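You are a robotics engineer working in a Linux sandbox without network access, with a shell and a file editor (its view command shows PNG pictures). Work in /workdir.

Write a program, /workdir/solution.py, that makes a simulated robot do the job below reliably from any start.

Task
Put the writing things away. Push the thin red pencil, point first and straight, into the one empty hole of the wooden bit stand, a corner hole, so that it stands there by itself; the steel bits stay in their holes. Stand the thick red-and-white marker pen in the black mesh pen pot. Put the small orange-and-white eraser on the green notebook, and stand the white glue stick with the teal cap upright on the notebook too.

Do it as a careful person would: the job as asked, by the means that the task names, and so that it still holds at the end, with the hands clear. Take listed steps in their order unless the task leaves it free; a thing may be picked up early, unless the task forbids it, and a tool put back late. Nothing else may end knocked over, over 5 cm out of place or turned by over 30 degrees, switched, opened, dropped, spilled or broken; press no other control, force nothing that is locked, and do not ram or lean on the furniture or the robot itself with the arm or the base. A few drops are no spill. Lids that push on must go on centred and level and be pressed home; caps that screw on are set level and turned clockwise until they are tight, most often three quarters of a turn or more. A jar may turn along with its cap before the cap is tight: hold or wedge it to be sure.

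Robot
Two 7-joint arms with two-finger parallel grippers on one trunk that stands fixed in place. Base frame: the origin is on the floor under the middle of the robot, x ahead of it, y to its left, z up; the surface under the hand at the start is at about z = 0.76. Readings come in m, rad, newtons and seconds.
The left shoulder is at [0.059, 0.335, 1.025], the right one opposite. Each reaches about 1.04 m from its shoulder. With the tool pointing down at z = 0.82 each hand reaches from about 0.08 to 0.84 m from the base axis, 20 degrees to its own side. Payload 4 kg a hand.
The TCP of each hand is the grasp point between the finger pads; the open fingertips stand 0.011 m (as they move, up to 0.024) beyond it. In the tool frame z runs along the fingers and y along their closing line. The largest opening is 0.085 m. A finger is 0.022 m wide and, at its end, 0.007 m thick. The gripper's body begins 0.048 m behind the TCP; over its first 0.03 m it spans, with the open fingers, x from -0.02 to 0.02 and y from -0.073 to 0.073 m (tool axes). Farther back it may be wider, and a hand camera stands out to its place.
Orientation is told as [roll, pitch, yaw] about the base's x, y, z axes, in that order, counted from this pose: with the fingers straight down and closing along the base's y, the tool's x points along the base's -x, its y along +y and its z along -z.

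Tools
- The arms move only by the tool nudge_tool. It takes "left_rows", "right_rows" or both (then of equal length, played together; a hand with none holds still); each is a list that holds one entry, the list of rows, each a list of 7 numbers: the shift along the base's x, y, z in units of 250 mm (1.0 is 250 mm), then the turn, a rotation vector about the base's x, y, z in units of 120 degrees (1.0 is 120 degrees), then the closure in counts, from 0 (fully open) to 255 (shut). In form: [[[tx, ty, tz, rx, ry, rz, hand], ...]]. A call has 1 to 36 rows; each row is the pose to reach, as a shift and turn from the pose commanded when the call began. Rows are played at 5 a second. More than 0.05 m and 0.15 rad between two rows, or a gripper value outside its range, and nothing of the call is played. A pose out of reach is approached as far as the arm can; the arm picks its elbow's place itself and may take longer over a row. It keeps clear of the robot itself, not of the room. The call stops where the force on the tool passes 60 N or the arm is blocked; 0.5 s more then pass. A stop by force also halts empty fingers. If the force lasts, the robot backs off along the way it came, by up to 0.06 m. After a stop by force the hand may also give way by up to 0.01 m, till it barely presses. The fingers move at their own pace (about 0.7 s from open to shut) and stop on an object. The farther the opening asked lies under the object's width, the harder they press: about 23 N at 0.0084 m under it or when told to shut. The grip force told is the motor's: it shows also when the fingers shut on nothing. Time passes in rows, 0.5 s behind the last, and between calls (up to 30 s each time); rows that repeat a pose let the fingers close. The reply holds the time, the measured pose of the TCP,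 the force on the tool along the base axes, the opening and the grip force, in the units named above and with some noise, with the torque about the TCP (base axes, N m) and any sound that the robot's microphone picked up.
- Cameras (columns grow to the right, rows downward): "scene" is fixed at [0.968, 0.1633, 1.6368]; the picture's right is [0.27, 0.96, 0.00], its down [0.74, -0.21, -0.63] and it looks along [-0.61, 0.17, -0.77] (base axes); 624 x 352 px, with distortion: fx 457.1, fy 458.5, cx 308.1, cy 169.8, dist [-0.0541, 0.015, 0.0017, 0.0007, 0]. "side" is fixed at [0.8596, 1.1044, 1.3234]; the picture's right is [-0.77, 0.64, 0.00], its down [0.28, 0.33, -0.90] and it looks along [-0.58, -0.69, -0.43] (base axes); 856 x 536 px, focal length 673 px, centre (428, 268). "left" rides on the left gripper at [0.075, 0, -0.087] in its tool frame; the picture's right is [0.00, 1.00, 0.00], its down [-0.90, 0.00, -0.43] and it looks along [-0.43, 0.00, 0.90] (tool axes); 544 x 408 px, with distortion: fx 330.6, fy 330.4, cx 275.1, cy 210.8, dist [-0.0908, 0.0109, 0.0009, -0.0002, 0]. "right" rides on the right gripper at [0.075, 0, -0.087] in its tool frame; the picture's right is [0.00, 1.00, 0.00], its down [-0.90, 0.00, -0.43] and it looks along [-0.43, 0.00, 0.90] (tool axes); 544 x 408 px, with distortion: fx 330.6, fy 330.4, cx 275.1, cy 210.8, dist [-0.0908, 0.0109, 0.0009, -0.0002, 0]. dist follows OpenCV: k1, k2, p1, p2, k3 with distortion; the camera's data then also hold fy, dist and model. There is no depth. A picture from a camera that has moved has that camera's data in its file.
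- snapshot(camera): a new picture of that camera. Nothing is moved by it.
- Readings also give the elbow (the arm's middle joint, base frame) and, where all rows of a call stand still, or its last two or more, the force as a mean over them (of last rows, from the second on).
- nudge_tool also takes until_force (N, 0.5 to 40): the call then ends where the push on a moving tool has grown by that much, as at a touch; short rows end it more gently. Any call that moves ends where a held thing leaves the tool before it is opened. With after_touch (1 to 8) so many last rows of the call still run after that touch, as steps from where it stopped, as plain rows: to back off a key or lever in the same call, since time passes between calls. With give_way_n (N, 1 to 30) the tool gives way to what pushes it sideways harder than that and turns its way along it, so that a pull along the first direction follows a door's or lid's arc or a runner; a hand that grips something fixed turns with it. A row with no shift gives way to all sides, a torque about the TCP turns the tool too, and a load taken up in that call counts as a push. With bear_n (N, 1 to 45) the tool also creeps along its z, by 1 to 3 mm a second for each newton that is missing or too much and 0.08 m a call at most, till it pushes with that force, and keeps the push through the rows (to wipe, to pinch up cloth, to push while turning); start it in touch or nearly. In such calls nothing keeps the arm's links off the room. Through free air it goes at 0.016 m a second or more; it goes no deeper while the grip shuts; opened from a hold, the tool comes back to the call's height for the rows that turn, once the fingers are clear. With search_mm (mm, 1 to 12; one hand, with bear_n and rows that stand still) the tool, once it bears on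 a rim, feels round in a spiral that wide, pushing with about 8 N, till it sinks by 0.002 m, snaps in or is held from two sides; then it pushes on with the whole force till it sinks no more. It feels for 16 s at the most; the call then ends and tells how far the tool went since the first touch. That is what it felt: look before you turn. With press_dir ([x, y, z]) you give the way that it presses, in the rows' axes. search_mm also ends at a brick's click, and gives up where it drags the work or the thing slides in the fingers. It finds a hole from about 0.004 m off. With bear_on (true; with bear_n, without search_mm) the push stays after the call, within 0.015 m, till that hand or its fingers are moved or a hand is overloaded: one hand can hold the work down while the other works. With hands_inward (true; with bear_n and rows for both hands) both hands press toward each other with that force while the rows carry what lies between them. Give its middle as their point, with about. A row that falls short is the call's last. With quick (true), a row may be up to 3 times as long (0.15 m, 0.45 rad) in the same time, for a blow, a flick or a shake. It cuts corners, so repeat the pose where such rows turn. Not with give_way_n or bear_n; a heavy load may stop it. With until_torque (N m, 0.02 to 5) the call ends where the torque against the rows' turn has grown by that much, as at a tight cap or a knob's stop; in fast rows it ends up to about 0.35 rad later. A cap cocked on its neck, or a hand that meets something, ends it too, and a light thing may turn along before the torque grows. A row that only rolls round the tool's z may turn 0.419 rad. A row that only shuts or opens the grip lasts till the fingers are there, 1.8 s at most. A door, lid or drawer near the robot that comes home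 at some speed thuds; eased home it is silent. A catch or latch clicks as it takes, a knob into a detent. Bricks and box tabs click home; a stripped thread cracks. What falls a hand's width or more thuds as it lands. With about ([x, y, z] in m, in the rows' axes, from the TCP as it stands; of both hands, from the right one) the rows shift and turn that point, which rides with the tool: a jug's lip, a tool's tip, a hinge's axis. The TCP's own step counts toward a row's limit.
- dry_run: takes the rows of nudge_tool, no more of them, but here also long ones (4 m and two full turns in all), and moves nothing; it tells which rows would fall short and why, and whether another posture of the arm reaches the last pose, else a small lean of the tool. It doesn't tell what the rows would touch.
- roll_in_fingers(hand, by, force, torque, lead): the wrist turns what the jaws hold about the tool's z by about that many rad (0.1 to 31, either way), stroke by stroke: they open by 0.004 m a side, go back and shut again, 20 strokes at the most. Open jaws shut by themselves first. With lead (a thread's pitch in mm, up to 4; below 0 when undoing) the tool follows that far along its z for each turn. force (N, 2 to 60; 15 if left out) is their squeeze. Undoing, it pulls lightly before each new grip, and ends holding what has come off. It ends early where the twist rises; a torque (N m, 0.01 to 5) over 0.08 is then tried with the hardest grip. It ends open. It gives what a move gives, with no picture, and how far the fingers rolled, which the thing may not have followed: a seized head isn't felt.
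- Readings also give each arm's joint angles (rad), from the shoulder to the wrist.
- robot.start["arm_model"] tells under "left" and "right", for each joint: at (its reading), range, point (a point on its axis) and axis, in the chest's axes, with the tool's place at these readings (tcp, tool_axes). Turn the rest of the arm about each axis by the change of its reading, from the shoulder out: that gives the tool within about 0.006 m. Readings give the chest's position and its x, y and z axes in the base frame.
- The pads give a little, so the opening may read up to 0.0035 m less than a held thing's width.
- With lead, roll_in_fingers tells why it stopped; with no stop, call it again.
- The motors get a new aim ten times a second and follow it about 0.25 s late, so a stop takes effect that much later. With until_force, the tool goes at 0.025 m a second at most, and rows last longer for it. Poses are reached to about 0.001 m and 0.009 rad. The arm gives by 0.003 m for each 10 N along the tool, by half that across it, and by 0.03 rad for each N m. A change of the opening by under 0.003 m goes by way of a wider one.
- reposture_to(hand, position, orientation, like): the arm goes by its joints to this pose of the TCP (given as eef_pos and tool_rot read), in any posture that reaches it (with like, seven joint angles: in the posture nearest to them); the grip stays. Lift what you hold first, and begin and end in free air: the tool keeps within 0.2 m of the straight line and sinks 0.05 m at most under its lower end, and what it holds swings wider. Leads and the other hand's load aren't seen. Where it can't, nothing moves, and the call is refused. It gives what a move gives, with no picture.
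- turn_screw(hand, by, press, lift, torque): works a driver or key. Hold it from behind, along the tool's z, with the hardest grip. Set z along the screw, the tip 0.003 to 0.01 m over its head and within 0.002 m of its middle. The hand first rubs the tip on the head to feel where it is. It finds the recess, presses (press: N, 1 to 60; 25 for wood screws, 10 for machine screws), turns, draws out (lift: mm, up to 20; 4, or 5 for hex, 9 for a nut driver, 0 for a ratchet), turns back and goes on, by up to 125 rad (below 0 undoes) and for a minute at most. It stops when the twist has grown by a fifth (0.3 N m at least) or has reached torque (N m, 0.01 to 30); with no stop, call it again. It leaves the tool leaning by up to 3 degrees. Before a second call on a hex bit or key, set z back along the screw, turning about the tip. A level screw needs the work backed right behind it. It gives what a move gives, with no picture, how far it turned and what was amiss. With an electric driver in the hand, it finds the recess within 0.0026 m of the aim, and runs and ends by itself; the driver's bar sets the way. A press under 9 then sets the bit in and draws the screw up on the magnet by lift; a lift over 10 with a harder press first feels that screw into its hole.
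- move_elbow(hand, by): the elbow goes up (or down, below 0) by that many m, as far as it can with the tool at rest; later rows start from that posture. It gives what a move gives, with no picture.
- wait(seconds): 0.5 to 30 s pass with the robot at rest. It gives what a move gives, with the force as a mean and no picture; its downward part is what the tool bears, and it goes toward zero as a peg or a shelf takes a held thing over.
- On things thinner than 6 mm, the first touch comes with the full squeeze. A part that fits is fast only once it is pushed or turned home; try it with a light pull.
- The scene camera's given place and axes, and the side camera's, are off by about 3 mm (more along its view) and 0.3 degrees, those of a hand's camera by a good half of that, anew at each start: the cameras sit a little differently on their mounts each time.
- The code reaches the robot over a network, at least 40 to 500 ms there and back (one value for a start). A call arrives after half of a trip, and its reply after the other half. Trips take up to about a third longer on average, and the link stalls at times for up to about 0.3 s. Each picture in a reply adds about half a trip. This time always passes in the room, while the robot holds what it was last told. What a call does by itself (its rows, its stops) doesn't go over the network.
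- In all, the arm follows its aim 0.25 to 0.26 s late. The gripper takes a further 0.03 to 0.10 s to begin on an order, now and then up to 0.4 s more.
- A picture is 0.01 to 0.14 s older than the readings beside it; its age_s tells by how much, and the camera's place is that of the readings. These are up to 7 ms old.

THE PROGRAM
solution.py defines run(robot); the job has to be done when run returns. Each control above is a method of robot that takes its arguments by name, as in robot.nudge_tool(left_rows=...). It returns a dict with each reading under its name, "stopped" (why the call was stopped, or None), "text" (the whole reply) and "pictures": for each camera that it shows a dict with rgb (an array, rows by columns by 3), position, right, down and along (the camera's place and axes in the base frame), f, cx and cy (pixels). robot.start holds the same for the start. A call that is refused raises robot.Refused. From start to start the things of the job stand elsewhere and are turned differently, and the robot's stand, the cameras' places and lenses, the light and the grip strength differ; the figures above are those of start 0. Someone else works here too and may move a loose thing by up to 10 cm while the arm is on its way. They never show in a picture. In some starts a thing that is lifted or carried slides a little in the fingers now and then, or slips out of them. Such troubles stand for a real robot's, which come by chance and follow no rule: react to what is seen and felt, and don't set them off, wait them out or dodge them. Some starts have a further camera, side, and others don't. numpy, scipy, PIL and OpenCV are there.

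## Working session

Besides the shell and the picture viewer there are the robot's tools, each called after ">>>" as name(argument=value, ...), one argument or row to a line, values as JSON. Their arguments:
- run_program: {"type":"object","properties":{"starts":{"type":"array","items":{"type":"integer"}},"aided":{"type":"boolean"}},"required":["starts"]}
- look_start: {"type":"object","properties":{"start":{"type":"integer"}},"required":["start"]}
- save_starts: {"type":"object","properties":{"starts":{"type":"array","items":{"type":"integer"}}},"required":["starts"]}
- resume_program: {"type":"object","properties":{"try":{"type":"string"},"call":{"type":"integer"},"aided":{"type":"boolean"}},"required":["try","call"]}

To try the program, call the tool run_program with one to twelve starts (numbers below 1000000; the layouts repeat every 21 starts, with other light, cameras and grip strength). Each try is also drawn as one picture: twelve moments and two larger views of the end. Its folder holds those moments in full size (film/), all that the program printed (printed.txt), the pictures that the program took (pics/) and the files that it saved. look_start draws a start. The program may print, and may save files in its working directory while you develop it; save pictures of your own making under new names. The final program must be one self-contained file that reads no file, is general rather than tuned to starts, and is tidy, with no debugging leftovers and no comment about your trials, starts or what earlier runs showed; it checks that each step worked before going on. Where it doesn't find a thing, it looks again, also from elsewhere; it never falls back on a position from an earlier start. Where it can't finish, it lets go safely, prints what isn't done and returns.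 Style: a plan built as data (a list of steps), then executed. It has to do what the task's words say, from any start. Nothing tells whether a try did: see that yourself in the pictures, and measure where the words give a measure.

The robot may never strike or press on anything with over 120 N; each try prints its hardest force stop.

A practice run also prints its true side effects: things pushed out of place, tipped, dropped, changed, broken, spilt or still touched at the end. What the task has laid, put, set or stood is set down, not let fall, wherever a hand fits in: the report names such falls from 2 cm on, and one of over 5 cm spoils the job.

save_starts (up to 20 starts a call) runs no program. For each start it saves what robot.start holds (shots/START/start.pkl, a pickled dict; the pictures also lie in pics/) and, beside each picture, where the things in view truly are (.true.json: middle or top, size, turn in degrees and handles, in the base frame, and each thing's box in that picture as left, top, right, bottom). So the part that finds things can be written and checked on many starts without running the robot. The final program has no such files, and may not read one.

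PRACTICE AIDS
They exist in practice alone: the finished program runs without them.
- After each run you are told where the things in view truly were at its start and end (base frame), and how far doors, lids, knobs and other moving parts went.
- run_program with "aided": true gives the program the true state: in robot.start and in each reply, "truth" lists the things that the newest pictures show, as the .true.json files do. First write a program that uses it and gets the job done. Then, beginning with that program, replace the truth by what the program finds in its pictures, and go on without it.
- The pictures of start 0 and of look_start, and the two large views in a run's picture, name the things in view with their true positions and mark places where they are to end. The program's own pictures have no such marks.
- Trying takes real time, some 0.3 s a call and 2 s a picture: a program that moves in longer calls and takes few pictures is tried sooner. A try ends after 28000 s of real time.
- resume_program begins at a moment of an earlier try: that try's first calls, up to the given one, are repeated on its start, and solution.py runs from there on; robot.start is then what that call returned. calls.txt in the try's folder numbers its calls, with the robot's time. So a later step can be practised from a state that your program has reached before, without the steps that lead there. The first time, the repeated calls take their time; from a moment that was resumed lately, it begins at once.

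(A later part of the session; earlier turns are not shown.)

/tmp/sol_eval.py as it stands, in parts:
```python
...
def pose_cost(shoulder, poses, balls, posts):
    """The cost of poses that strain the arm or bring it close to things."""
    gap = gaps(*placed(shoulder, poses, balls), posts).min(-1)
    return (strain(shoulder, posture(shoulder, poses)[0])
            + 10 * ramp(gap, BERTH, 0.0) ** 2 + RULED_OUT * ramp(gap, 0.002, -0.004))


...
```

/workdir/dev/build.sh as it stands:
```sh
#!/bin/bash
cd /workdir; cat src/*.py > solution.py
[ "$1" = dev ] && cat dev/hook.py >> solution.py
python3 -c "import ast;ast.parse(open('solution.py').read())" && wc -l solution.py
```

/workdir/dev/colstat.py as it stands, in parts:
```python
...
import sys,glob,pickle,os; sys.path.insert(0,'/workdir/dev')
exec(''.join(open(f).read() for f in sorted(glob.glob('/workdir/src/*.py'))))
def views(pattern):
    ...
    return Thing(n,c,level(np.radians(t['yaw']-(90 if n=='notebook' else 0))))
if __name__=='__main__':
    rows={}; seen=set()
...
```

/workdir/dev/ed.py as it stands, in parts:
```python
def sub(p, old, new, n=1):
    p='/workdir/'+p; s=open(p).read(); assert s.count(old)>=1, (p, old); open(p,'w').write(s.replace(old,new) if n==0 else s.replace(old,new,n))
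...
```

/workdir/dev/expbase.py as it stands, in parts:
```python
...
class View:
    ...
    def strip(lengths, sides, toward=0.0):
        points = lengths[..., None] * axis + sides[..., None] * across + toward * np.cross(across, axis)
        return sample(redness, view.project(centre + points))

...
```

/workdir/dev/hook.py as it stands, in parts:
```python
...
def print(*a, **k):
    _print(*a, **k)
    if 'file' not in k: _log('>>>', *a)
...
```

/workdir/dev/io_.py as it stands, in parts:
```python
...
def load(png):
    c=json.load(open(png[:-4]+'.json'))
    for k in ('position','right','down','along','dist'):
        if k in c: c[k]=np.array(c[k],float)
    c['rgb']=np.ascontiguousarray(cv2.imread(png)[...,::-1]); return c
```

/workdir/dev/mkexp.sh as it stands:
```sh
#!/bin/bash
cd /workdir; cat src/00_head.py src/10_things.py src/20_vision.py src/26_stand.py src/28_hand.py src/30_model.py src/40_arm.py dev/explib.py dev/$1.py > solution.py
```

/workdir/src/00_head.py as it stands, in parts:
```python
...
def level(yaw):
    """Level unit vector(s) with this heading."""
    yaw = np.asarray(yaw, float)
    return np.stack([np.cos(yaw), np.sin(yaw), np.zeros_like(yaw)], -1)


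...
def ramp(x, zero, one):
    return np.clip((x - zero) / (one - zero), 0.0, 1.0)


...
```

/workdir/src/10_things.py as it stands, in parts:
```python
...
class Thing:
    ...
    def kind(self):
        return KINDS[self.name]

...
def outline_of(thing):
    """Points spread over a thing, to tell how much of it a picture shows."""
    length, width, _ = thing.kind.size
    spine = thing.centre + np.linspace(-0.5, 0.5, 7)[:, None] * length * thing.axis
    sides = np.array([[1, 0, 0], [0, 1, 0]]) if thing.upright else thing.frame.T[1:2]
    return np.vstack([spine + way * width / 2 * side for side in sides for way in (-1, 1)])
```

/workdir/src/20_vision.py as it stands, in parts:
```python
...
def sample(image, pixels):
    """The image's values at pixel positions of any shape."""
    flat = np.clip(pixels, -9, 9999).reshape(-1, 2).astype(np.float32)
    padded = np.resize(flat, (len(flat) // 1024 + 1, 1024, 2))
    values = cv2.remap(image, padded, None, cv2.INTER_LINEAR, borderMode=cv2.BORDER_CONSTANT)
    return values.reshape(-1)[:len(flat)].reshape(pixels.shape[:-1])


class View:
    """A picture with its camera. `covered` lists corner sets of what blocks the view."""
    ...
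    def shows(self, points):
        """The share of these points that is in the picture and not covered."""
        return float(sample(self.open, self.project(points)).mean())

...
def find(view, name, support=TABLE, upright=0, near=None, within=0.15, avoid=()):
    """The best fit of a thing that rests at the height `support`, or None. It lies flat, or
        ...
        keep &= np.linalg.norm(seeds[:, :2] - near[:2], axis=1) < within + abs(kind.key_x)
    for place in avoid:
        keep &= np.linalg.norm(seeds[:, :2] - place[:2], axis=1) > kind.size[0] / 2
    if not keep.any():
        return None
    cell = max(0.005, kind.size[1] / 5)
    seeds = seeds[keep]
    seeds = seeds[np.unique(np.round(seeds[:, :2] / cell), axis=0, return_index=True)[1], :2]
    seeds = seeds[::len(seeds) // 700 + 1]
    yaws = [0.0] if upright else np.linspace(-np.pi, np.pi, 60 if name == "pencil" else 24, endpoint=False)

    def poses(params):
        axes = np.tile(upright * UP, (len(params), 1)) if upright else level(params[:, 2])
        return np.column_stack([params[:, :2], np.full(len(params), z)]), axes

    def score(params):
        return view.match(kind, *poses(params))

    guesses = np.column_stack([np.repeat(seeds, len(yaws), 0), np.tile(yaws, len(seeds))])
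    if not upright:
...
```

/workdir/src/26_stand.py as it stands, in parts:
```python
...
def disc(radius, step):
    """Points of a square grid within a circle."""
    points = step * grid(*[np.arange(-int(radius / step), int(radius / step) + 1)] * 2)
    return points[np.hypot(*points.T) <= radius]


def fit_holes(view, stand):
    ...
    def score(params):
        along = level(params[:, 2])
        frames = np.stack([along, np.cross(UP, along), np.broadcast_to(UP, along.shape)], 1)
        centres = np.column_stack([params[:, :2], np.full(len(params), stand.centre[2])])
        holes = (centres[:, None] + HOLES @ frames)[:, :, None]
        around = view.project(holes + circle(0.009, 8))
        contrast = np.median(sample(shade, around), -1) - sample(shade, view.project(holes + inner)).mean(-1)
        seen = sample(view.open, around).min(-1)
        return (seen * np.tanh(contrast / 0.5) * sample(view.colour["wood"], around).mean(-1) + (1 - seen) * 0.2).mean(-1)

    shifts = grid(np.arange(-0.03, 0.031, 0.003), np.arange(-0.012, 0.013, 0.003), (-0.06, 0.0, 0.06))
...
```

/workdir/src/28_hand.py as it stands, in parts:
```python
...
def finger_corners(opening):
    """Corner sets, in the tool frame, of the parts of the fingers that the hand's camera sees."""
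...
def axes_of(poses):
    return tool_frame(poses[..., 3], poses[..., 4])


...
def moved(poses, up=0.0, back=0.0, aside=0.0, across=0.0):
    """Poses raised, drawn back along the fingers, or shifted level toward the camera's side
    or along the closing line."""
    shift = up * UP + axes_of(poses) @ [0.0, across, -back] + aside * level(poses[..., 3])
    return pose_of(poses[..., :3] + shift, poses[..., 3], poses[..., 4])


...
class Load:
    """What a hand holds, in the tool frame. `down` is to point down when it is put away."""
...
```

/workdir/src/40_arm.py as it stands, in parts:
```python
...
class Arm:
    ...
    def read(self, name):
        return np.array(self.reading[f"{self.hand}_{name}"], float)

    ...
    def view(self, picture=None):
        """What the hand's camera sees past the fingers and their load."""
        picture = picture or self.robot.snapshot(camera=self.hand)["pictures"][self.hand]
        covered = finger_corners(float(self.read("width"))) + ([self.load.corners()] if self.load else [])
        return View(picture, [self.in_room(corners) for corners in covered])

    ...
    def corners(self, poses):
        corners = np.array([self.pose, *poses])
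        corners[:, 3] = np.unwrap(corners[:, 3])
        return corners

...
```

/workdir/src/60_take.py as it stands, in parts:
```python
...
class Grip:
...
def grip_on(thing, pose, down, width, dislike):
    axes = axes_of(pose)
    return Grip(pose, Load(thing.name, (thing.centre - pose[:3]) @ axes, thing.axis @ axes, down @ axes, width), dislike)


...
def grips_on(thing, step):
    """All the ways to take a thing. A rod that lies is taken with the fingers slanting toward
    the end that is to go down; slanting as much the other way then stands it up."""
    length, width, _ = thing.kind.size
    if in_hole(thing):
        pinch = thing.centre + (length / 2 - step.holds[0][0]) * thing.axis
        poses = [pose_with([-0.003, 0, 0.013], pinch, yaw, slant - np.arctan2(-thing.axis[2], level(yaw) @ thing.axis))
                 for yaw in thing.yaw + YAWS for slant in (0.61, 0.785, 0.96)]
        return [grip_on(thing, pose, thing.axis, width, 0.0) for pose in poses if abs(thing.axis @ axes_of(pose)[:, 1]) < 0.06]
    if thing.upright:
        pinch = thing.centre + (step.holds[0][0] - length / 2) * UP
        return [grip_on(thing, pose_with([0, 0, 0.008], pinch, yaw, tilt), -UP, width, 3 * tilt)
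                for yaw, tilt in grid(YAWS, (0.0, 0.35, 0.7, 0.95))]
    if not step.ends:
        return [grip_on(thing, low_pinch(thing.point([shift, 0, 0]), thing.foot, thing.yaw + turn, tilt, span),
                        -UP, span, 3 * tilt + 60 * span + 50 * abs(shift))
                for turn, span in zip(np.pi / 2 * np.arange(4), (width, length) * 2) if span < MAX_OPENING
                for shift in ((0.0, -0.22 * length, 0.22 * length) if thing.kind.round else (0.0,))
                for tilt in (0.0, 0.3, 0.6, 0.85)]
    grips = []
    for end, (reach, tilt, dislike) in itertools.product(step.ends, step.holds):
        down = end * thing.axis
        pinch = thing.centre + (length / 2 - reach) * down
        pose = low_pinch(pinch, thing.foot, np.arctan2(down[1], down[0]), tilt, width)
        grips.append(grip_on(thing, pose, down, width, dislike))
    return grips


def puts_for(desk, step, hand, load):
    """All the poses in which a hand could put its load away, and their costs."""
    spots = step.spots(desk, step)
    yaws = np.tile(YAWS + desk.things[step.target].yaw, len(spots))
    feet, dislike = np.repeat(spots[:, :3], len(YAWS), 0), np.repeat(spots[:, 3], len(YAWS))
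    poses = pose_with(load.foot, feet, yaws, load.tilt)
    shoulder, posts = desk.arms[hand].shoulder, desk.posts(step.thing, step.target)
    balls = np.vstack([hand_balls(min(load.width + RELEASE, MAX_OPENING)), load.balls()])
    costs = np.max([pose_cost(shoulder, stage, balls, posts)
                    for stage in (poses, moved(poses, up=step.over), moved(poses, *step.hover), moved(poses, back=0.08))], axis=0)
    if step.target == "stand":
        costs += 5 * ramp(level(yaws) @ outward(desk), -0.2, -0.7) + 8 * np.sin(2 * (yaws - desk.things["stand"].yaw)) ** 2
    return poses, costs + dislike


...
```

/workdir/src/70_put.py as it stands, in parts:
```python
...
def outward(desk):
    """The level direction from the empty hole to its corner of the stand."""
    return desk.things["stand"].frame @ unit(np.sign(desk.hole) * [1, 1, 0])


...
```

```bash
cd /workdir && cat src/70_put.py; cat dev/hook.py
```

```text
# ---------------------------------------------------------------- putting away

HOLE_CONTRAST = 0.35
# The pencil's lean toward the hand and to the side, before and after it is propped on the hole's rim.
FIRST_LEAN, LAST_LEAN = np.radians([-1.3, 0.4]), np.radians([0.35, 1.65])
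SKID = np.radians(3.1)      # with more lean than this its point slides away
TOPPLED = 0.14              # the slope beyond which it no longer counts as straight


def find_empty_hole(desk):
    """Looks closely at the stand's four corner holes, from further sides while in doubt."""
    votes = np.zeros(len(CORNER_HOLES))
    for _ in range(4):
        stand = desk.locate("stand")
        desk.look_at(stand.centre, 0.24, tilts=(0.2, 0.45))
        view = desk.look_again("stand")
        desk.failed.append((desk.arm.hand, desk.arm.pose))
        if view:
            desk.believe(fit_holes(view, desk.things["stand"]))
            corners = desk.things["stand"].point(CORNER_HOLES)
            if view.shows(corners) > 0.99:
                votes += emptiness(view, corners)
            if np.diff(np.sort(votes))[-1] > 0.1:
                desk.hole = CORNER_HOLES[np.argmax(votes)]
                desk.failed.clear()
                return
    raise Setback("no corner hole looks empty")


def outward(desk):
    """The level direction from the empty hole to its corner of the stand."""
    return desk.things["stand"].frame @ unit(np.sign(desk.hole) * [1, 1, 0])


def hole_spots(desk, step):
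    return np.array([[*desk.things["stand"].point(desk.hole - HOLE_DEPTH * UP), 0.0]])


def pot_spots(desk, step):
    return np.array([[*desk.things["pot"].centre[:2], TABLE + POT_FLOOR, 0.0]])


def notebook_spots(desk, step):
    """Places well inside the cover. The first thing goes off the middle, to leave room for the second."""
    notebook = desk.things["notebook"]
    local = grid((-0.05, -0.025, 0.0, 0.025, 0.05), (-0.03, 0.0, 0.03), (notebook.height / 2,))
    points = notebook.point(local)
    others = [thing for thing in desk.things.values()
              if thing.name not in ("notebook", step.thing) and notebook.inset(thing.centre) > 0]
    free = np.abs(local[:, 0]) > 0.04
    if others:
        free = np.array([min(apart(point, other.centre) for other in others) > 0.065 for point in points])
    return np.column_stack([points, 30 * np.linalg.norm(local[:, :2], axis=1) + 30 * ~free])


def see_target(desk, step):
    return desk.look_again(step.target, others=False)


def see_hole(desk, step):
    """Places the stand anew by its empty hole, or forgets it if that isn't about where it should be."""
    view, stand = desk.arm.view(), desk.things["stand"]
    hole, contrast = centre_hole(view, stand.point(desk.hole))
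    if contrast < HOLE_CONTRAST or emptiness(view, hole[None])[0] < 0.3:
        desk.forget("stand")
        return None
    desk.believe(replace(stand, centre=stand.centre + hole - stand.point(desk.hole)))
    return view


def bring(desk, step, see):
    """Carries the load to just over its target, following that if it is moved.
    Gives the pose in which to put it and the last picture."""
    arm, view = desk.arm, None
    for _ in range(6):
        prepare(desk, step)
        poses, costs = puts_for(desk, step, arm.hand, arm.load)
        if costs.min() > RULED_OUT:
            raise Setback(f"the {arm.hand} hand can't get at the {step.target}")
        hovers = moved(poses, *step.hover)
        choice = np.argmin(costs + desk.effort(arm.hand, hovers))
        if view and arm.is_at(hovers[choice], 0.02, 0.15):
            return poses[choice], view
        desk.go(arm, hovers, costs, then=lambda choice: [moved(poses[choice], up=step.over), poses[choice]])
        view = see(desk, step)
    raise Setback(f"the {step.target} doesn't stay where it was seen")


def let_go(desk, back=0.08):
    """Opens the fingers and draws them away; the thing is taken to be where they left it."""
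    arm = desk.arm
    load, arm.load = arm.load, None
    desk.believe(load.at(arm.pose))
    arm.set_fingers(min(load.width + RELEASE, MAX_OPENING))
    with suppress(Stalled):
        arm.follow(moved(arm.pose, back=0.6 * back), moved(arm.pose, back=back, up=0.03))


def lay_down(desk, poses, costs=0.0):
    """Lowers the load at the cheapest of these poses until it touches, and lets go."""
    arm = desk.arm
    desk.go(arm, moved(poses, up=0.04), costs)
    arm.lower(moved(arm.pose, up=-0.055), step=0.003)
    let_go(desk, back=0.0)


def put_back(desk):
    """Sets the load down again where and as it lay."""
    first = desk.taken_with
    lay_down(desk, pose_of(first.pose[:3], first.pose[3], first.pose[4] + desk.arm.load.tilt - first.load.tilt))


def lay_anew(desk, step):
    """Sets the load down where it was at first, turned so that a grip serves for its step."""
    arm, load, first = desk.arm, desk.arm.load, desk.first_seen[step.thing]
    turns = YAWS[::2]
    yaws = arm.pose[3] + first.yaw - load.at(arm.pose).yaw + turns
    poses = pose_with(load.foot, np.append(first.centre[:2], TABLE), yaws, load.tilt)
    costs = np.array([best_grip(desk, step, load.at(pose))[1] for pose in poses])
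    lay_down(desk, poses, costs + 30 * np.abs(np.sin(turns)) + desk.pose_costs(arm, poses))


def pull_out(desk):
    """Draws the pencil out of the hole and lays it down again, to take it afresh."""
    arm = desk.arm
    arm.follow(pose_of(arm.position - 0.015 * arm.axes @ arm.load.down, *arm.pose[3:]), moved(arm.pose, up=0.045))
    desk.pencil_floor = None
    put_back(desk)


def set_down(desk, step):
    """Lowers the load onto its target until it touches, and lets go there."""
    pose, _ = bring(desk, step, see_target)
    arm = desk.arm
    desk.go(arm, moved(pose, up=step.over))
    if not arm.lower(moved(pose, up=-0.025), step=0.004):
        raise Setback(f"the {step.thing} met nothing where the {step.target} should be")
    if arm.position[2] > pose[2] + 0.035:
        desk.forget(step.target)
        raise Setback(f"the {step.thing} met something on its way down")
    let_go(desk)


def stand_in_pot(desk, step):
    """Sets the marker down in the pot. If it slips right over the pot, it may be there all the same."""
    try:
        set_down(desk, step)
    except Slipped as slip:
        place = desk.last_seen["pot"]
        if apart(desk.arm.position, place) > 0.07:
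            raise
        print(f"  {slip} over the pot")
        desk.believe(Thing("marker", place + 0.025 * UP, UP))
        desk.arm.set_fingers(0.04)
        desk.arm.follow(moved(desk.arm.pose, up=0.07))


def pencil_lean(desk):
    """Looks at the held pencil and gives its lean as a level vector."""
    arm = desk.arm
    desk.watch.update(arm.view())
    return -(arm.axes @ arm.load.down) * [1, 1, 0]


def prop_up(desk):
    """The hole is too wide to hold the pencil upright, unless its point lies against the wall and
    it leans a little onto the rim there. So the point is drawn to the wall, toward the hand and
    to one side, and set on the floor; only then is the pencil tipped that way."""
    arm, stand = desk.arm, desk.things["stand"]
    floor, lean = arm.position[2], pencil_lean(desk)
    near = level(stand.yaw + np.round((arm.pose[3] - stand.yaw) / (np.pi / 2)) * np.pi / 2)
    side = np.cross(UP, near)
    ways = np.array([near, np.copysign(1.0, lean @ side) * side])
    arm.edge(0.003 * UP, np.cross(UP, FIRST_LEAN @ ways - lean), about=arm.in_room(arm.load.foot))
    drags = np.array([[0.003, 0.0, 0.0], [0.004, 0.003, 0.25], [0.005, 0.004, 1.0]])
    arm.shift(*drags @ np.vstack([ways, (floor - 0.001 - arm.position[2]) * UP]))
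    for _ in range(3):
        lacking = np.maximum(LAST_LEAN - ways @ pencil_lean(desk), 0.0)
        if lacking.max() < np.radians(0.35):
            break
        arm.shift(0.11 * lacking @ ways - 0.0002 * UP)


def release_pencil(desk):
    """Opens the fingers just clear of the propped pencil. If it follows a pad, they take it again."""
    arm = desk.arm
    desk.pencil_floor = arm.in_room(arm.load.foot)
    arm.set_fingers(arm.load.width + 0.008)
    if abs(pencil_lean(desk) @ arm.axes[:, 1]) > SKID:
        arm.set_fingers(SHUT)
        pull_out(desk)
        raise Setback("the pencil didn't stand by itself")
    let_go(desk)
    if gauge_lean(desk).slope > TOPPLED:
        raise Setback("the pencil toppled in the hole")


def probe(desk, aim, yaw, depth):
    """Lowers the pencil over a point until it meets something. Gives where its point then
    seems to be, and the picture."""
    arm = desk.arm
    pose = pose_with(arm.load.foot, aim, yaw, arm.load.tilt)
    height = max(arm.position[2] - pose[2], 0.005)
    arm.follow(moved(arm.pose, up=pose[2] + height - arm.position[2]), moved(pose, up=height))
    touched = arm.lower(moved(pose, up=-depth), step=0.002 if height < 0.01 else 0.003)
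    view = arm.view()
    desk.watch.update(view)
    tip = arm.in_room(arm.load.foot)
    if not touched or tip[2] > aim[2] + 0.009:
        desk.forget("stand")
        raise Setback("the pencil doesn't meet the stand where it should")
    return tip, view


def push_in(desk, step):
    """Rests the pencil's point on the wood beside the hole, where one picture shows exactly how
    far apart the two are, then pushes it home and sets it plumb."""
    pose, view = bring(desk, step, see_hole)
    desk.watch.update(view)
    stand, sideways = desk.things["stand"], axes_of(pose)[:, 1]
    hole = stand.point(desk.hole)
    desk.pencil_floor = hole - HOLE_DEPTH * UP
    tip, view = probe(desk, hole + np.copysign(0.0105, sideways @ outward(desk)) * sideways, pose[3], 0.012)
    seen, contrast = centre_hole(view, hole)
    aim = tip + seen - view.on_plane(view.project(tip), hole[2])[0]
    for offset in np.vstack([[0, 0, 0], circle(0.002, 5)]) if contrast > HOLE_CONTRAST else ():
        tip, _ = probe(desk, aim + offset, pose[3], HOLE_DEPTH + 0.005)
        if tip[2] < aim[2] - 0.7 * HOLE_DEPTH:
            prop_up(desk)
            return release_pencil(desk)
    desk.forget("stand")
    raise Setback("the pencil doesn't find the hole")


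def pencil_stands(desk, view):
    fit = find_in_hole([view], desk.pencil_floor)
    return fit if fit.score > 0.66 and fit.slope < TOPPLED else None


def marker_stands(desk, view):
    place = desk.last_seen["pot"]
    fit = find_in_pot(view, place)
    return replace(fit, centre=np.append(place[:2], fit.centre[2]), axis=UP) if fit.score > 0.5 else None


def on_notebook(name, upright):
    def check(desk, view):
        fit = desk.sight(view, name, desk.things[name].centre)
        good = fit and fit.score > 0.7 and fit.upright == upright and desk.things["notebook"].inset(fit.centre) > 0.02
        return fit if good else None
    return check


# ======== DEV HOOK ========
import time as _time, traceback as _tb, pickle as _pk
_LIMIT = 520
class _Abort(Exception): pass
_LOG = open("log.txt", "w")
_T = {}
_N = {'pencil':'pencil','marker pen':'marker','glue stick':'glue','eraser':'eraser','notebook':'notebook','bit stand':'stand','pen pot':'pot'}
def _log(*a):
    print(*a, file=_LOG); _LOG.flush()
def _f(v, k=3): return '[' + ' '.join(f'{x:.{k}f}' for x in np.ravel(v)) + ']'
class _Proxy:
    def __init__(s, r):
        s._r = r; s.start = r.start; s.Refused = r.Refused; s.n = 0; s.t = 0; s.last = {}; s.desk = None; s.truth(r.start, True)
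    def truth(s, reply, quiet=False):
        for t in reply.get('truth', []):
            if 'hole' in t['name']: _T['hole'] = t
            n = _N.get(t['name'])
            if n:
                o = _T.get(n); _T[n] = t
                if o and (np.linalg.norm(np.array(o['centre']) - t['centre']) > 0.0025):
                    _log(f"      TRUTH {n} {_f(o['centre'])} -> {_f(t['centre'])} yaw {o['yaw']}->{t['yaw']} tilt {t.get('tilt')} z {t.get('foot_top_z')}")
    def __getattr__(s, name):
        def call(**kw):
            s.n += 1
            try: r = getattr(s._r, name)(**kw)
            except s.Refused as e:
                _log(f'#{s.n} {name} REFUSED {e}'); s.n -= 1; raise
            if name == 'snapshot':
                _log(f"#{s.n} snap {kw['camera']}"); s.truth(r)
                p = dict(r['pictures'][kw['camera']]); p['rgb'] = cv2.imencode('.png', np.asarray(p['rgb'], np.uint8))[1]
                _pk.dump(dict(picture=p, camera=kw['camera'], truth=dict(_T), reading=s.last.get(kw['camera']), load=s.desk and s.desk.arm and s.desk.arm.load and vars(s.desk.arm.load)), open(f'v{s.n:03d}.pkl', 'wb'))
            elif name == 'dry_run':
                if 'fall short' in r['text']: _log(f"#{s.n} dry {r['text'][:330]!r}")
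            else:
                h = kw.get('hand') or ('left' if 'left_rows' in kw else 'right'); rows = kw.get(h + '_rows', [[]])[0]
                s.last[h] = {k: v for k, v in r.items() if k.startswith(h)}
                if r['time_s'] > _LIMIT: raise _Abort()
                R = Rotation.from_euler('xyz', r[h + '_tool_rot']).as_matrix() @ TOOL_AT_REST
                _log(f"#{s.n} t{r['time_s']} {name[:5]} {h[0]} n{len(rows)}{' uf' if 'until_force' in kw else ''} p{_f(r[h+'_eef_pos'],4)} y{np.degrees(np.arctan2(R[0,1],-R[1,1])):.0f} t{np.degrees(np.arctan2(R[2,0],-R[2,2])):.0f} w{r[h+'_width']} f{_f(r[h+'_force'],1)} q{_f(r[h+'_joint angles'][2:],1)}"
                     + (f" STOP {r['stopped'][:110]}" if r['stopped'] else '') + ''.join(f' {k}={r[k]}' for k in r if 'sound' in k or 'hear' in k))
            return r
        return call
def _err(t):
    n = t.name
    if n not in _T: return ''
    d = t.centre - _T[n]['centre']; y = np.degrees(t.yaw) - _T[n]['yaw'] + (90 if n == 'notebook' else 0)
    y = (y + 90) % 180 - 90 if n in ('notebook', 'stand') else (y + 180) % 360 - 180
    return f"err {_f(d*1e3,0)}" + ('' if t.upright else f' {y:.1f}')
_believe = Desk.believe
def _b(s, t):
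    _log(f"    see {t.name} {t.score:.2f} {_f(t.centre[:2])}{' up' if t.upright else ''} {_err(t)}"); _believe(s, t)
Desk.believe = _b
def _wrap(name, show):
    f = globals()[name]
    def g(*a, **k):
        t0 = _time.process_time(); r = f(*a, **k); _log(f'    {name} {show(r, *a)} cpu {_time.process_time()-t0:.1f}'); return r
    globals()[name] = g
_wrap('best_grip', lambda r, *a: f'{r[0].hand} {_f(r[0].pose,2)} w{r[0].load.width} cost {r[1]:.1f}')
_wrap('best_route', lambda r, *a: f'to {_f(a[1],2)} cost {r[1]:.1f}')
_wrap('emptiness', lambda r, v, h: f"{_f(r,2)} true {np.argmin([apart(p,_T['hole']['top']) for p in h]) if 'hole' in _T else ''}")
_wrap('centre_hole', lambda r, v, h: f"{r[1]:.2f} shift {_f((r[0]-h)[:2]*1e3,1)} err {_f((r[0]-_T['hole']['top'])[:2]*1e3,1) if 'hole' in _T else ''}")
#, lambda r, v, t, ax: f"{_f(r,4)} shift {_f((r-t)*1e3,1)} true {_T.get('pencil',{}).get('centre')} {_T.get('pencil',{}).get('tilt')} {_T.get('pencil',{}).get('foot_top_z')}")
_wrap('find_in_hole', lambda r, *a: f'{r.score:.2f} lean {_f(-r.axis[:2],3)} {_err(r)}')
_wrap('find_in_pot', lambda r, *a: f'{r.score:.2f} {_f(r.axis,2)} {_err(r)}')
_wrap('lay_anew', lambda r, *a: 'LAID ANEW')
_look = Desk.look_again
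def _la(s, name, *a, **k):
    old = s.things[name].centre; sight = s.sight; got = []
    def spy(view, n, near=None):
        f = sight(view, n, near)
        if n == name: got.append((f, view))
        return f
    s.sight = spy
    try: r = _look(s, name, *a, **k)
    finally: del s.sight
    if not r:
        f, v = got[0]; _log(f'    LOST {name}', f and f'{f.score:.2f} shows {v.shows(outline_of(f)):.2f} {_err(f)}')
    return r
Desk.look_again = _la
_init = Desk.__init__
def _i(s, robot):
    robot.desk = s; s.arm = None; _init(s, robot)
Desk.__init__ = _i
_wrap('paint_ends', lambda r, *a: f'{_f(np.array(r)*1e3,2)}')
_upd = PencilWatch.update
def _u(s, view):
    _upd(s, view); a = s.arm; d = -(a.axes @ a.load.down); t = _T.get('pencil'); h = _T.get('hole')
    _log(f"    WATCH lean {_f(np.degrees(d[:2]),2)} tip {_f(a.in_room(a.load.foot),4)} centre {_f(a.in_room(a.load.centre),4)} true {t and (t['centre'], t['yaw'], t.get('foot_top_z'))} hole {h and h['top']}")
PencilWatch.update = _u
_print = print
def print(*a, **k):
    _print(*a, **k)
    if 'file' not in k: _log('>>>', *a)
_run = run
def run(robot):
    try: _run(_Proxy(robot))
    except _Abort: print('ABORT')
    except Exception:
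        _log(_tb.format_exc()); raise
```

```bash
cd /workdir && grep -n ">>>" runs/037_start58/log.txt; n=$(grep -n ">>>" runs/037_start58/log.txt | head -1 | cut -d: -f1); sed -n "$((n-45)),$((n+22))p" runs/037_start58/log.txt | grep -v snap | cut -c1-150
```

```text
195:>>>   the notebook doesn't stay where it was seen
    see glue 0.98 [0.357 -0.212] up err [2 -1 0]
    see pot 0.56 [0.500 -0.228] up err [2 -2 0]
    best_grip left [0.36 -0.21 0.83 -1.83 0.95] w0.025 cost 7.9 cpu 0.4
    best_route to [0.36 -0.21 0.89 -1.83 0.95] cost 1.1 cpu 0.1
#85 t142.4 nudge l n7 p[0.3585 -0.2063 0.8941] y-105 t54 w0.0507 f[0.7 -0.1 0.6] q[-0.6 1.8 -1.2 0.5 2.2]
    see glue 0.91 [0.357 -0.212] up err [2 -1 0]
    best_grip left [0.36 -0.21 0.83 -1.83 0.95] w0.025 cost 7.9 cpu 0.4
#87 t147.0 nudge l n14 uf p[0.3591 -0.2060 0.8315] y-105 t55 w0.0507 f[-0.4 1.4 0.2] q[-0.6 1.8 -1.3 0.4 2.4]
#88 t148.4 nudge l n1 p[0.3589 -0.2060 0.8316] y-105 t55 w0.0246 f[-0.1 -0.5 0.6] q[-0.6 1.8 -1.3 0.4 2.4]
#89 t150.1 nudge l n4 p[0.3591 -0.2059 0.8720] y-105 t54 w0.0246 f[-1.2 0.3 0.2] q[-0.6 1.8 -1.2 0.5 2.3]
    best_route to [0.80 -0.01 0.97 -0.03 0.95] cost 4.7 cpu 0.2
#91 t155.9 nudge l n19 p[0.8029 -0.0143 0.9724] y-2 t54 w0.0246 f[-0.3 0.4 0.5] q[1.0 1.2 -0.6 0.3 -0.2]
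      TRUTH glue [0.355 -0.211 0.808] -> [0.808 -0.014 0.950] yaw -70.0->33.0 tilt 0 z [0.901, 0.998]
    LOST notebook 0.69 shows 0.79 err [38 12 0] 89.9
    see notebook 0.69 [0.972 0.001] err [44 7 0] -89.3
    best_route to [0.82 0.08 0.97 -0.81 0.95] cost 1.8 cpu 0.2
#95 t160.7 nudge l n10 p[0.8194 0.0805 0.9730] y-46 t54 w0.0246 f[-1.1 0.3 -0.5] q[-0.6 1.2 -0.5 0.4 1.2]
      TRUTH glue [0.808 -0.014 0.950] -> [0.823 0.076 0.950] yaw 33.0->-11.0 tilt 0 z [0.901, 0.998]
    see notebook 0.78 [0.945 -0.015] err [17 -9 0] 2.0
    best_route to [0.83 0.06 0.97 -0.79 0.95] cost 0.1 cpu 0.2
#98 t163.4 nudge l n4 p[0.8270 0.0598 0.9733] y-45 t55 w0.0246 f[0.0 -0.4 0.2] q[-0.5 1.2 -0.5 0.4 1.1]
      TRUTH glue [0.823 0.076 0.950] -> [0.831 0.056 0.950] yaw -11.0->-10.0 tilt 1 z [0.901, 0.999]
    see notebook 0.82 [0.932 -0.009] err [4 -3 0] -0.9
    best_route to [0.85 0.08 0.97 -0.57 0.95] cost 1.3 cpu 0.2
#101 t166.4 nudge l n5 p[0.8475 0.0823 0.9738] y-33 t55 w0.0246 f[1.0 -0.5 -0.3] q[-0.4 1.2 -0.5 0.2 0.9]
      TRUTH glue [0.831 0.056 0.950] -> [0.852 0.079 0.950] yaw -10.0->2.0 tilt 0 z [0.902, 0.999]
    LOST notebook 0.70 shows 0.71 err [14 -47 0] -88.9
    see notebook 0.70 [0.942 -0.053] err [14 -47 0] -88.9
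    best_route to [0.82 0.05 0.97 -1.06 0.95] cost 0.8 cpu 0.2
#105 t170.2 nudge l n7 p[0.8193 0.0455 0.9718] y-61 t55 w0.0246 f[-0.6 -0.1 0.1] q[-0.6 1.0 -0.4 0.7 1.3]
      TRUTH glue [0.852 0.079 0.950] -> [0.822 0.040 0.949] yaw 2.0->-26.0 tilt 0 z [0.9, 0.997]
    see notebook 0.73 [0.948 -0.021] err [20 -15 0] -1.4
    best_route to [0.84 0.06 0.97 -0.85 0.95] cost 0.4 cpu 0.2
#108 t173.3 nudge l n5 p[0.8354 0.0630 0.9744] y-49 t55 w0.0246 f[0.8 0.7 -0.5] q[-0.6 1.1 -0.4 0.4 1.1]
      TRUTH glue [0.822 0.040 0.949] -> [0.839 0.059 0.951] yaw -26.0->-14.0 tilt 0 z [0.902, 1.0]
    LOST notebook 0.70 shows 0.93 err [52 -39 0] 1.4
>>>   the notebook doesn't stay where it was seen
#110 t175.7 nudge l n5 p[0.8347 0.0632 1.0441] y-48 t55 w0.0246 f[-0.8 -0.5 0.1] q[-0.5 1.0 -0.4 0.6 1.0]
      TRUTH glue [0.839 0.059 0.951] -> [0.839 0.059 1.020] yaw -14.0->-13.0 tilt 0 z [0.972, 1.069]
    see notebook 0.98 [0.919 -0.007] err [-9 -1 0] -0.4
    best_route to [0.81 0.01 0.97 -0.04 0.95] cost 1.8 cpu 0.2
#115 t180.8 nudge l n10 p[0.8122 0.0102 0.9725] y-3 t54 w0.0246 f[0.4 -1.3 -0.2] q[0.8 1.3 -0.5 0.3 -0.2]
      TRUTH glue [0.839 0.059 1.020] -> [0.818 0.010 0.949] yaw -13.0->32.0 tilt 1 z [0.901, 0.998]
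    LOST notebook 0.71 shows 0.86 err [51 -35 0] 2.0
    see notebook 0.98 [0.919 -0.008] err [-9 -2 0] -0.1
    best_route to [0.83 0.06 0.97 -0.82 0.95] cost 2.0 cpu 0.2
#121 t186.7 nudge l n10 p[0.8258 0.0605 0.9734] y-47 t55 w0.0246 f[0.7 -0.4 -0.8] q[-0.6 1.2 -0.4 0.4 1.1]
      TRUTH glue [0.818 0.010 0.950] -> [0.829 0.056 0.950] yaw 32.0->-12.0 tilt 0 z [0.901, 0.998]
    LOST notebook 0.69 shows 0.86 err [50 -34 0] 2.0
    see notebook 0.69 [0.978 -0.040] err [50 -34 0] 2.0
```

```bash
cd /workdir && cat dev/mont.py; python3 dev/mont.py out 037_start58:92 037_start58:102 037_start58:109 037_start58:116 2>&1 | tail -3; ls runs/037_start58/ | tr '\n' ' '; n=$(grep -n ">>>" runs/037_start58/log.txt | head -1 | cut -d: -f1); sed -n "$((n+22)),$((n+62))p" runs/037_start58/log.txt | grep -v snap | cut -c1-150; grep "notebook" runs/037_start58/log.txt | head -12
```

```text
# mont.py out RUN:n RUN:n ...  -> montage of the snapshots that follow/equal call n
import sys,glob,pickle,cv2,numpy as np
ims=[]
for a in sys.argv[2:]:
    run,n=a.split(':'); fs=[f for f in sorted(glob.glob(f'/workdir/runs/{run}/v*.pkl')) if int(f[-7:-4])>=int(n)]
    d=pickle.load(open(fs[0],'rb')); im=cv2.imdecode(d['picture']['rgb'],1)[...,::-1]
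    im=cv2.resize(np.ascontiguousarray(im),(544,408)); cv2.putText(im,run[4:]+':'+fs[0][-7:-4],(5,18),0,0.55,(0,255,255),1); ims.append(im)
k=2 if len(ims) in (2,4) else 3 if len(ims)>1 else 1
while len(ims)%k: ims.append(ims[0]*0)
cv2.imwrite(f'/workdir/view/{sys.argv[1]}.png',np.vstack([np.hstack(ims[i:i+k]) for i in range(0,len(ims),k)]))
calls.txt film film.png log.txt pics printed.txt solution.py v005.pkl v010.pkl v013.pkl v016.pkl v020.pkl v023.pkl v026.pkl v027.pkl v030.pkl v032.pkl v034.pkl v039.pkl v042.pkl v043.pkl v047.pkl v050.pkl v056.pkl v062.pkl v065.pkl v068.pkl v074.pkl v080.pkl v083.pkl v086.pkl v092.pkl v093.pkl v096.pkl v099.pkl v102.pkl v103.pkl v106.pkl v109.pkl v111.pkl v112.pkl v113.pkl v116.pkl v117.pkl v118.pkl v119.pkl v122.pkl v123.pkl v126.pkl v132.pkl v135.pkl v136.pkl v139.pkl     see notebook 0.69 [0.978 -0.040] err [50 -34 0] 2.0
    best_route to [0.77 -0.04 0.97 -0.00 0.95] cost 1.8 cpu 0.2
#125 t191.3 nudge l n10 p[0.7741 -0.0400 0.9728] y-0 t55 w0.0246 f[-0.3 -1.1 -0.7] q[0.9 1.2 -0.3 0.3 -0.5]
      TRUTH glue [0.829 0.056 0.950] -> [0.780 -0.040 0.950] yaw -12.0->34.0 tilt 0 z [0.901, 0.998]
    see notebook 0.87 [0.927 -0.007] err [-1 -1 0] 2.0
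    best_route to [0.93 -0.05 0.87 -0.00 0.95] cost 2.4 cpu 0.2
#128 t194.9 nudge l n7 p[0.9267 -0.0464 0.8745] y0 t54 w0.0246 f[-0.6 0.9 -1.0] q[0.9 0.4 -0.4 0.6 -0.7]
#129 t198.0 nudge l n15 uf p[0.9268 -0.0470 0.8450] y0 t55 w0.0246 f[0.0 0.4 1.2] q[0.9 0.4 -0.3 0.6 -0.7] STOP stopped in row 11 (left hand): the for
    see glue 1.00 [0.934 -0.047] up err [154 -7 -128]
#130 t199.3 nudge l n1 p[0.9268 -0.0464 0.8448] y0 t55 w0.0452 f[0.8 0.6 0.0] q[0.9 0.4 -0.3 0.6 -0.7]
#131 t201.1 nudge l n5 p[0.8610 -0.0471 0.9219] y0 t55 w0.0452 f[0.7 0.6 0.1] q[0.9 0.9 -0.3 0.4 -0.6]
      TRUTH glue [0.780 -0.040 0.950] -> [0.932 -0.047 0.821] yaw 34.0->35.0 tilt 0 z [0.773, 0.87]
    see glue 0.93 [0.933 -0.044] up err [1 3 0]
    best_route to [0.23 0.78 1.05 -1.05 0.00] cost 7.0 cpu 0.2
#134 t208.6 nudge l n27 p[0.2296 0.7815 1.0543] y-60 t-0 w0.0452 f[-0.3 -0.6 0.2] q[0.5 1.3 -0.2 1.4 2.4]
    find_in_hole 0.48 lean [0.011 -0.020] err [-5 -3 -2] cpu 0.0
    find_in_hole 0.96 lean [0.301 -0.376] err [30 -34 -13] cpu 0.0
    best_route to [0.55 0.01 1.06 -3.14 -0.55] cost 5.5 cpu 0.2
#138 t215.4 nudge l n22 p[0.5499 0.0050 1.0594] y180 t-31 w0.0452 f[-0.2 0.2 0.8] q[-0.5 1.4 0.7 1.0 2.0]
    find_in_hole 0.77 lean [-0.027 -0.008] err [3 -2 -2] cpu 0.0
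    see pencil 0.77 [0.667 0.007] up err [3 -2 -2]
    find_in_pot 0.67 [0.04 0.12 0.99] err [-7 -6 1] cpu 0.0
    see marker 0.67 [0.500 -0.228] up err [5 -2 1]
    see eraser 0.84 [0.878 0.020] err [-6 -1 -0] -2.2
    see glue 0.95 [0.928 -0.048] up err [-4 -1 0]
    best_route to [0.23 0.78 1.05 5.24 0.00] cost 5.5 cpu 0.2
#141 t222.0 nudge l n22 p[0.2299 0.7818 1.0557] y-60 t-0 w0.0452 f[-0.5 -0.3 -0.4] q[0.5 1.3 -0.2 1.4 2.4]
    see notebook 1.00 [0.921 -0.008] err [-7 -2 0] 1.1
    see notebook 0.97 [0.926 -0.004] err [-2 2 0] 0.5
    LOST notebook 0.69 shows 0.79 err [38 12 0] 89.9
    see notebook 0.69 [0.972 0.001] err [44 7 0] -89.3
    see notebook 0.78 [0.945 -0.015] err [17 -9 0] 2.0
    see notebook 0.82 [0.932 -0.009] err [4 -3 0] -0.9
    LOST notebook 0.70 shows 0.71 err [14 -47 0] -88.9
    see notebook 0.70 [0.942 -0.053] err [14 -47 0] -88.9
    see notebook 0.73 [0.948 -0.021] err [20 -15 0] -1.4
    LOST notebook 0.70 shows 0.93 err [52 -39 0] 1.4
>>>   the notebook doesn't stay where it was seen
    see notebook 0.98 [0.919 -0.007] err [-9 -1 0] -0.4
```

View /workdir/view/out.png

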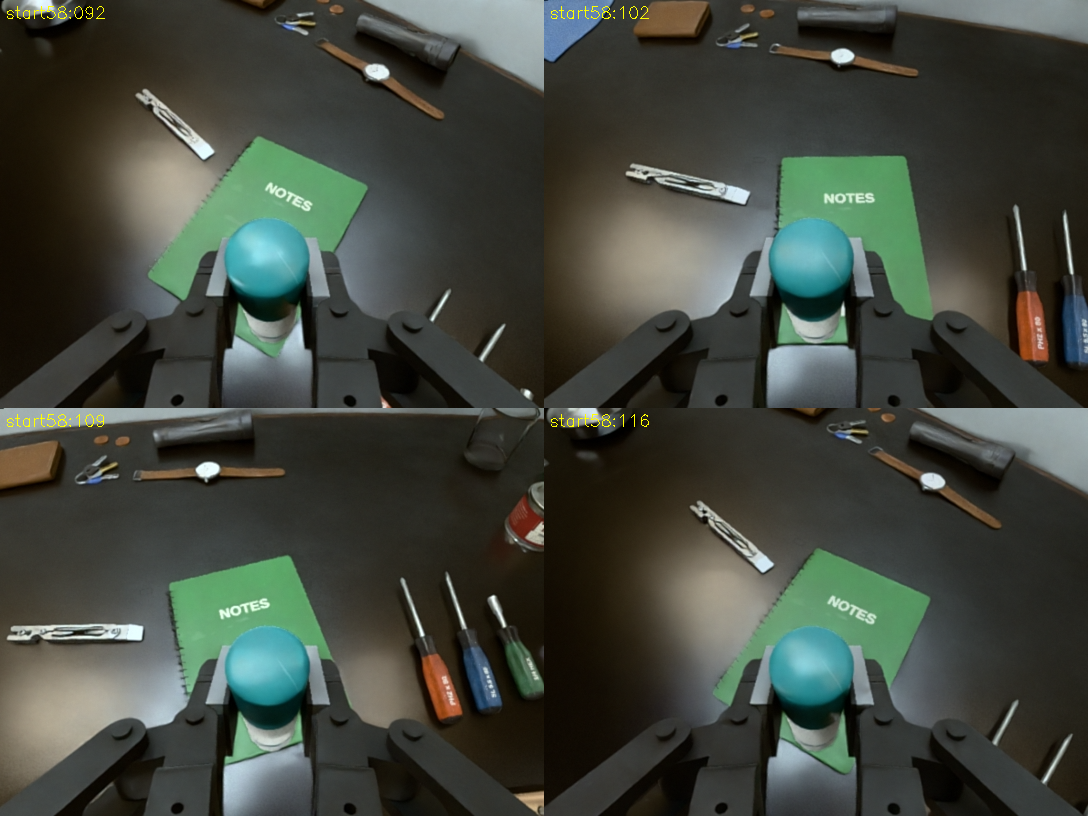

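```bash
cd /workdir && cat dev/ed.py && python3 - <<'E'
import sys; sys.path.insert(0,'dev')
from ed import *
sub('src/20_vision.py','''    seeds = seeds[::len(seeds) // 700 + 1]
''','''    seeds = seeds[::len(seeds) // 700 + 1]
    if near is not None and not kind.round:     # its middle may be hidden
        seeds = np.vstack([seeds, near[:2] + disc(3.3 * cell, cell)])
''')
E
dev/build.sh; cat > dev/renb.py <<'E'
import sys,glob,pickle,cv2,numpy as np
sys.path.insert(0,'/workdir'); import solution as S
from scipy.spatial.transform import Rotation
def view_of(f):
    d=pickle.load(open(f,'rb')); p=dict(d['picture']); p['rgb']=cv2.imdecode(p['rgb'],1); h=d['camera']
    if h not in S.HANDS: return S.View(p),d
    r=d['reading']; pos=np.array(r[h+'_eef_pos']); R=Rotation.from_euler('xyz',r[h+'_tool_rot']).as_matrix()@S.TOOL_AT_REST
    cov=S.finger_corners(r[h+'_width'])+([S.Load(**d['load']).corners()] if d['load'] else [])
    return S.View(p,[pos+c@R.T for c in cov]),d
if __name__=='__main__':
  for n in (92,96,99,102,106,109,116,122,126):
    v,d=view_of(f'/workdir/runs/037_start58/v{n:03d}.pkl'); t=np.array(d['truth']['notebook']['centre'])
    for off in ([0,0,0],[0.07,-0.06,0]):
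        f=S.find(v,'notebook',near=t+off); print(n, round(f.score,2), round(v.shows(S.outline_of(f)),2), np.round((f.centre-t)*1e3), round(np.degrees(f.yaw)-d['truth']['notebook']['yaw']),end=' | ')
    print()
E
python3 dev/renb.py
```

```text
def sub(p, old, new, n=1):
    p='/workdir/'+p; s=open(p).read(); assert s.count(old)>=1, (p, old); open(p,'w').write(s.replace(old,new) if n==0 else s.replace(old,new,n))
def between(p, a, b, new):
    p='/workdir/'+p; s=open(p).read(); i=s.index(a); j=s.index(b,i) if b else len(s); open(p,'w').write(s[:i]+new+s[j:])
1736 solution.py
92 0.87 0.79 [ 0. -4.  0.] 92 | 92 0.71 0.86 [ 48. -36.   0.] 268 | 
96 0.87 0.79 [ 2. -0.  0.] 90 | 96 0.78 0.79 [17. -9.  0.] 92 | 
99 0.82 0.53 [ 4. -4.  0.] 269 | 99 0.82 0.57 [-4. -7.  0.] 271 | 
102 0.82 0.5 [ 2. -1.  0.] 90 | 102 0.82 0.5 [ 2. -2.  0.] 90 | 
106 0.81 0.5 [ 0. -4.  0.] 272 | 106 0.73 0.57 [ 20. -15.   0.] 89 | 
109 0.81 0.55 [ 2. -4.  0.] 272 | 109 0.82 0.5 [1. 1. 0.] 267 | 
116 0.87 0.82 [-2.  1.  0.] 89 | 116 0.87 0.82 [-2.  1.  0.] 89 | 
122 0.82 0.5 [ 3. -2.  0.] 269 | 122 0.82 0.5 [ 3. -2.  0.] 269 | 
126 0.88 0.65 [-5. -0.  0.] 88 | 126 0.87 0.71 [-1. -1.  0.] 92 | 
```

```bash
cd /workdir && sed -i 's/disc(3.3 \* cell, cell)/disc(3.7 * cell, cell \/ 2)/' src/20_vision.py && dev/build.sh && time python3 dev/renb.py; awk 'length>120 {print FILENAME": "FNR": "length}' src/*.py; python3 -m pyflakes solution.py 2>&1 | head
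```

```text
1736 solution.py
92 0.87 0.79 [ 0. -4.  0.] 92 | 92 0.86 0.79 [-4. -3.  0.] 89 | 
96 0.87 0.79 [ 2. -0.  0.] 90 | 96 0.87 0.79 [ 2. -3.  0.] 89 | 
99 0.82 0.53 [ 4. -4.  0.] 269 | 99 0.82 0.58 [-5. -6.  0.] 272 | 
102 0.82 0.5 [ 2. -1.  0.] 90 | 102 0.82 0.5 [ 2. -2.  0.] 90 | 
106 0.81 0.5 [ 0. -4.  0.] 272 | 106 0.81 0.5 [ 1. -7.  0.] 93 | 
109 0.82 0.5 [2. 1. 0.] 267 | 109 0.82 0.5 [2. 1. 0.] 267 | 
116 0.87 0.82 [-2.  1.  0.] 89 | 116 0.87 0.82 [-2.  1.  0.] 269 | 
122 0.82 0.5 [ 3. -2.  0.] 269 | 122 0.82 0.5 [ 3. -2.  0.] 269 | 
126 0.88 0.65 [-5. -0.  0.] 88 | 126 0.88 0.65 [-5. -0.  0.] 88 | 
src/26_stand.py: 26: 122
src/60_take.py: 22: 121
src/60_take.py: 41: 127
src/60_take.py: 70: 130
src/60_take.py: 72: 123
python3.13: No module named pyflakes
real	0m1.532s
user	0m1.561s
sys	0m0.087s
```

```bash
cd /workdir && python3 - <<'E'
import sys; sys.path.insert(0,'dev')
from ed import *
sub('src/26_stand.py','''        seen = sample(view.open, around).min(-1)
        return (seen * np.tanh(contrast / 0.5) * sample(view.colour["wood"], around).mean(-1) + (1 - seen) * 0.2).mean(-1)
''','''        seen, wood = sample(view.open, around).min(-1), sample(view.colour["wood"], around).mean(-1)
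        return (seen * np.tanh(contrast / 0.5) * wood + (1 - seen) * 0.2).mean(-1)
''')
sub('src/60_take.py','''    return Grip(pose, Load(thing.name, (thing.centre - pose[:3]) @ axes, thing.axis @ axes, down @ axes, width), dislike)
''','''    load = Load(thing.name, (thing.centre - pose[:3]) @ axes, thing.axis @ axes, down @ axes, width)
    return Grip(pose, load, dislike)
''')
sub('src/60_take.py','''        return [grip_on(thing, pose, thing.axis, width, 0.0) for pose in poses if abs(thing.axis @ axes_of(pose)[:, 1]) < 0.06]
''','''        return [grip_on(thing, pose, thing.axis, width, 0.0)
                for pose in poses if abs(thing.axis @ axes_of(pose)[:, 1]) < 0.06]
''')
sub('src/60_take.py','''    costs = np.max([pose_cost(shoulder, stage, balls, posts)
                    for stage in (poses, moved(poses, up=step.over), moved(poses, *step.hover), moved(poses, back=0.08))], axis=0)
    if step.target == "stand":
        costs += 5 * ramp(level(yaws) @ outward(desk), -0.2, -0.7) + 8 * np.sin(2 * (yaws - desk.things["stand"].yaw)) ** 2
''','''    stages = poses, moved(poses, up=step.over), moved(poses, *step.hover), moved(poses, back=0.08)
    costs = np.max([pose_cost(shoulder, stage, balls, posts) for stage in stages], axis=0)
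    if step.target == "stand":      # best square to the stand, and not reaching over the bits
        costs += 8 * np.sin(2 * (yaws - desk.things["stand"].yaw)) ** 2
        costs += 5 * ramp(level(yaws) @ outward(desk), -0.2, -0.7)
''')
import re,glob
fs=sorted(glob.glob('/workdir/src/*.py'))
for i,f in enumerate(fs):
    s=open(f).read().strip('\n')+'\n'
    open(f,'w').write(('\n\n' if i else '')+s)
E
dev/build.sh dev; awk 'length>120 {print FILENAME": "FNR": "length}' src/*.py; cat dev/sum.py
```

```text
1842 solution.py
# one line per run folder: printed messages, time, final truth
import sys,glob,re,pickle,numpy as np
for d in sorted(glob.glob(f'/workdir/runs/{sys.argv[1]}_start*'),key=lambda d:int(d.split('start')[-1])):
    log=open(d+'/log.txt').read(); t=re.findall(r'#\d+ t([\d.]+)',log)
    msgs=[]; now=0
    for l in log.splitlines():
        m=re.match(r'#(\d+) t([\d.]+)',l)
        if m: now=f'#{m[1]}'
        if l.startswith('>>>'): msgs.append(f"{now} {l[3:].strip()}")
        if 'LAID ANEW' in l: msgs.append(f'{now} ANEW')
        if 'Traceback' in l: msgs.append('CRASH')
    print(d.split('/')[-1],t[-1] if t else '', 'lost',log.count('LOST'),'dry',log.count(' dry '),'|','; '.join(msgs))
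```

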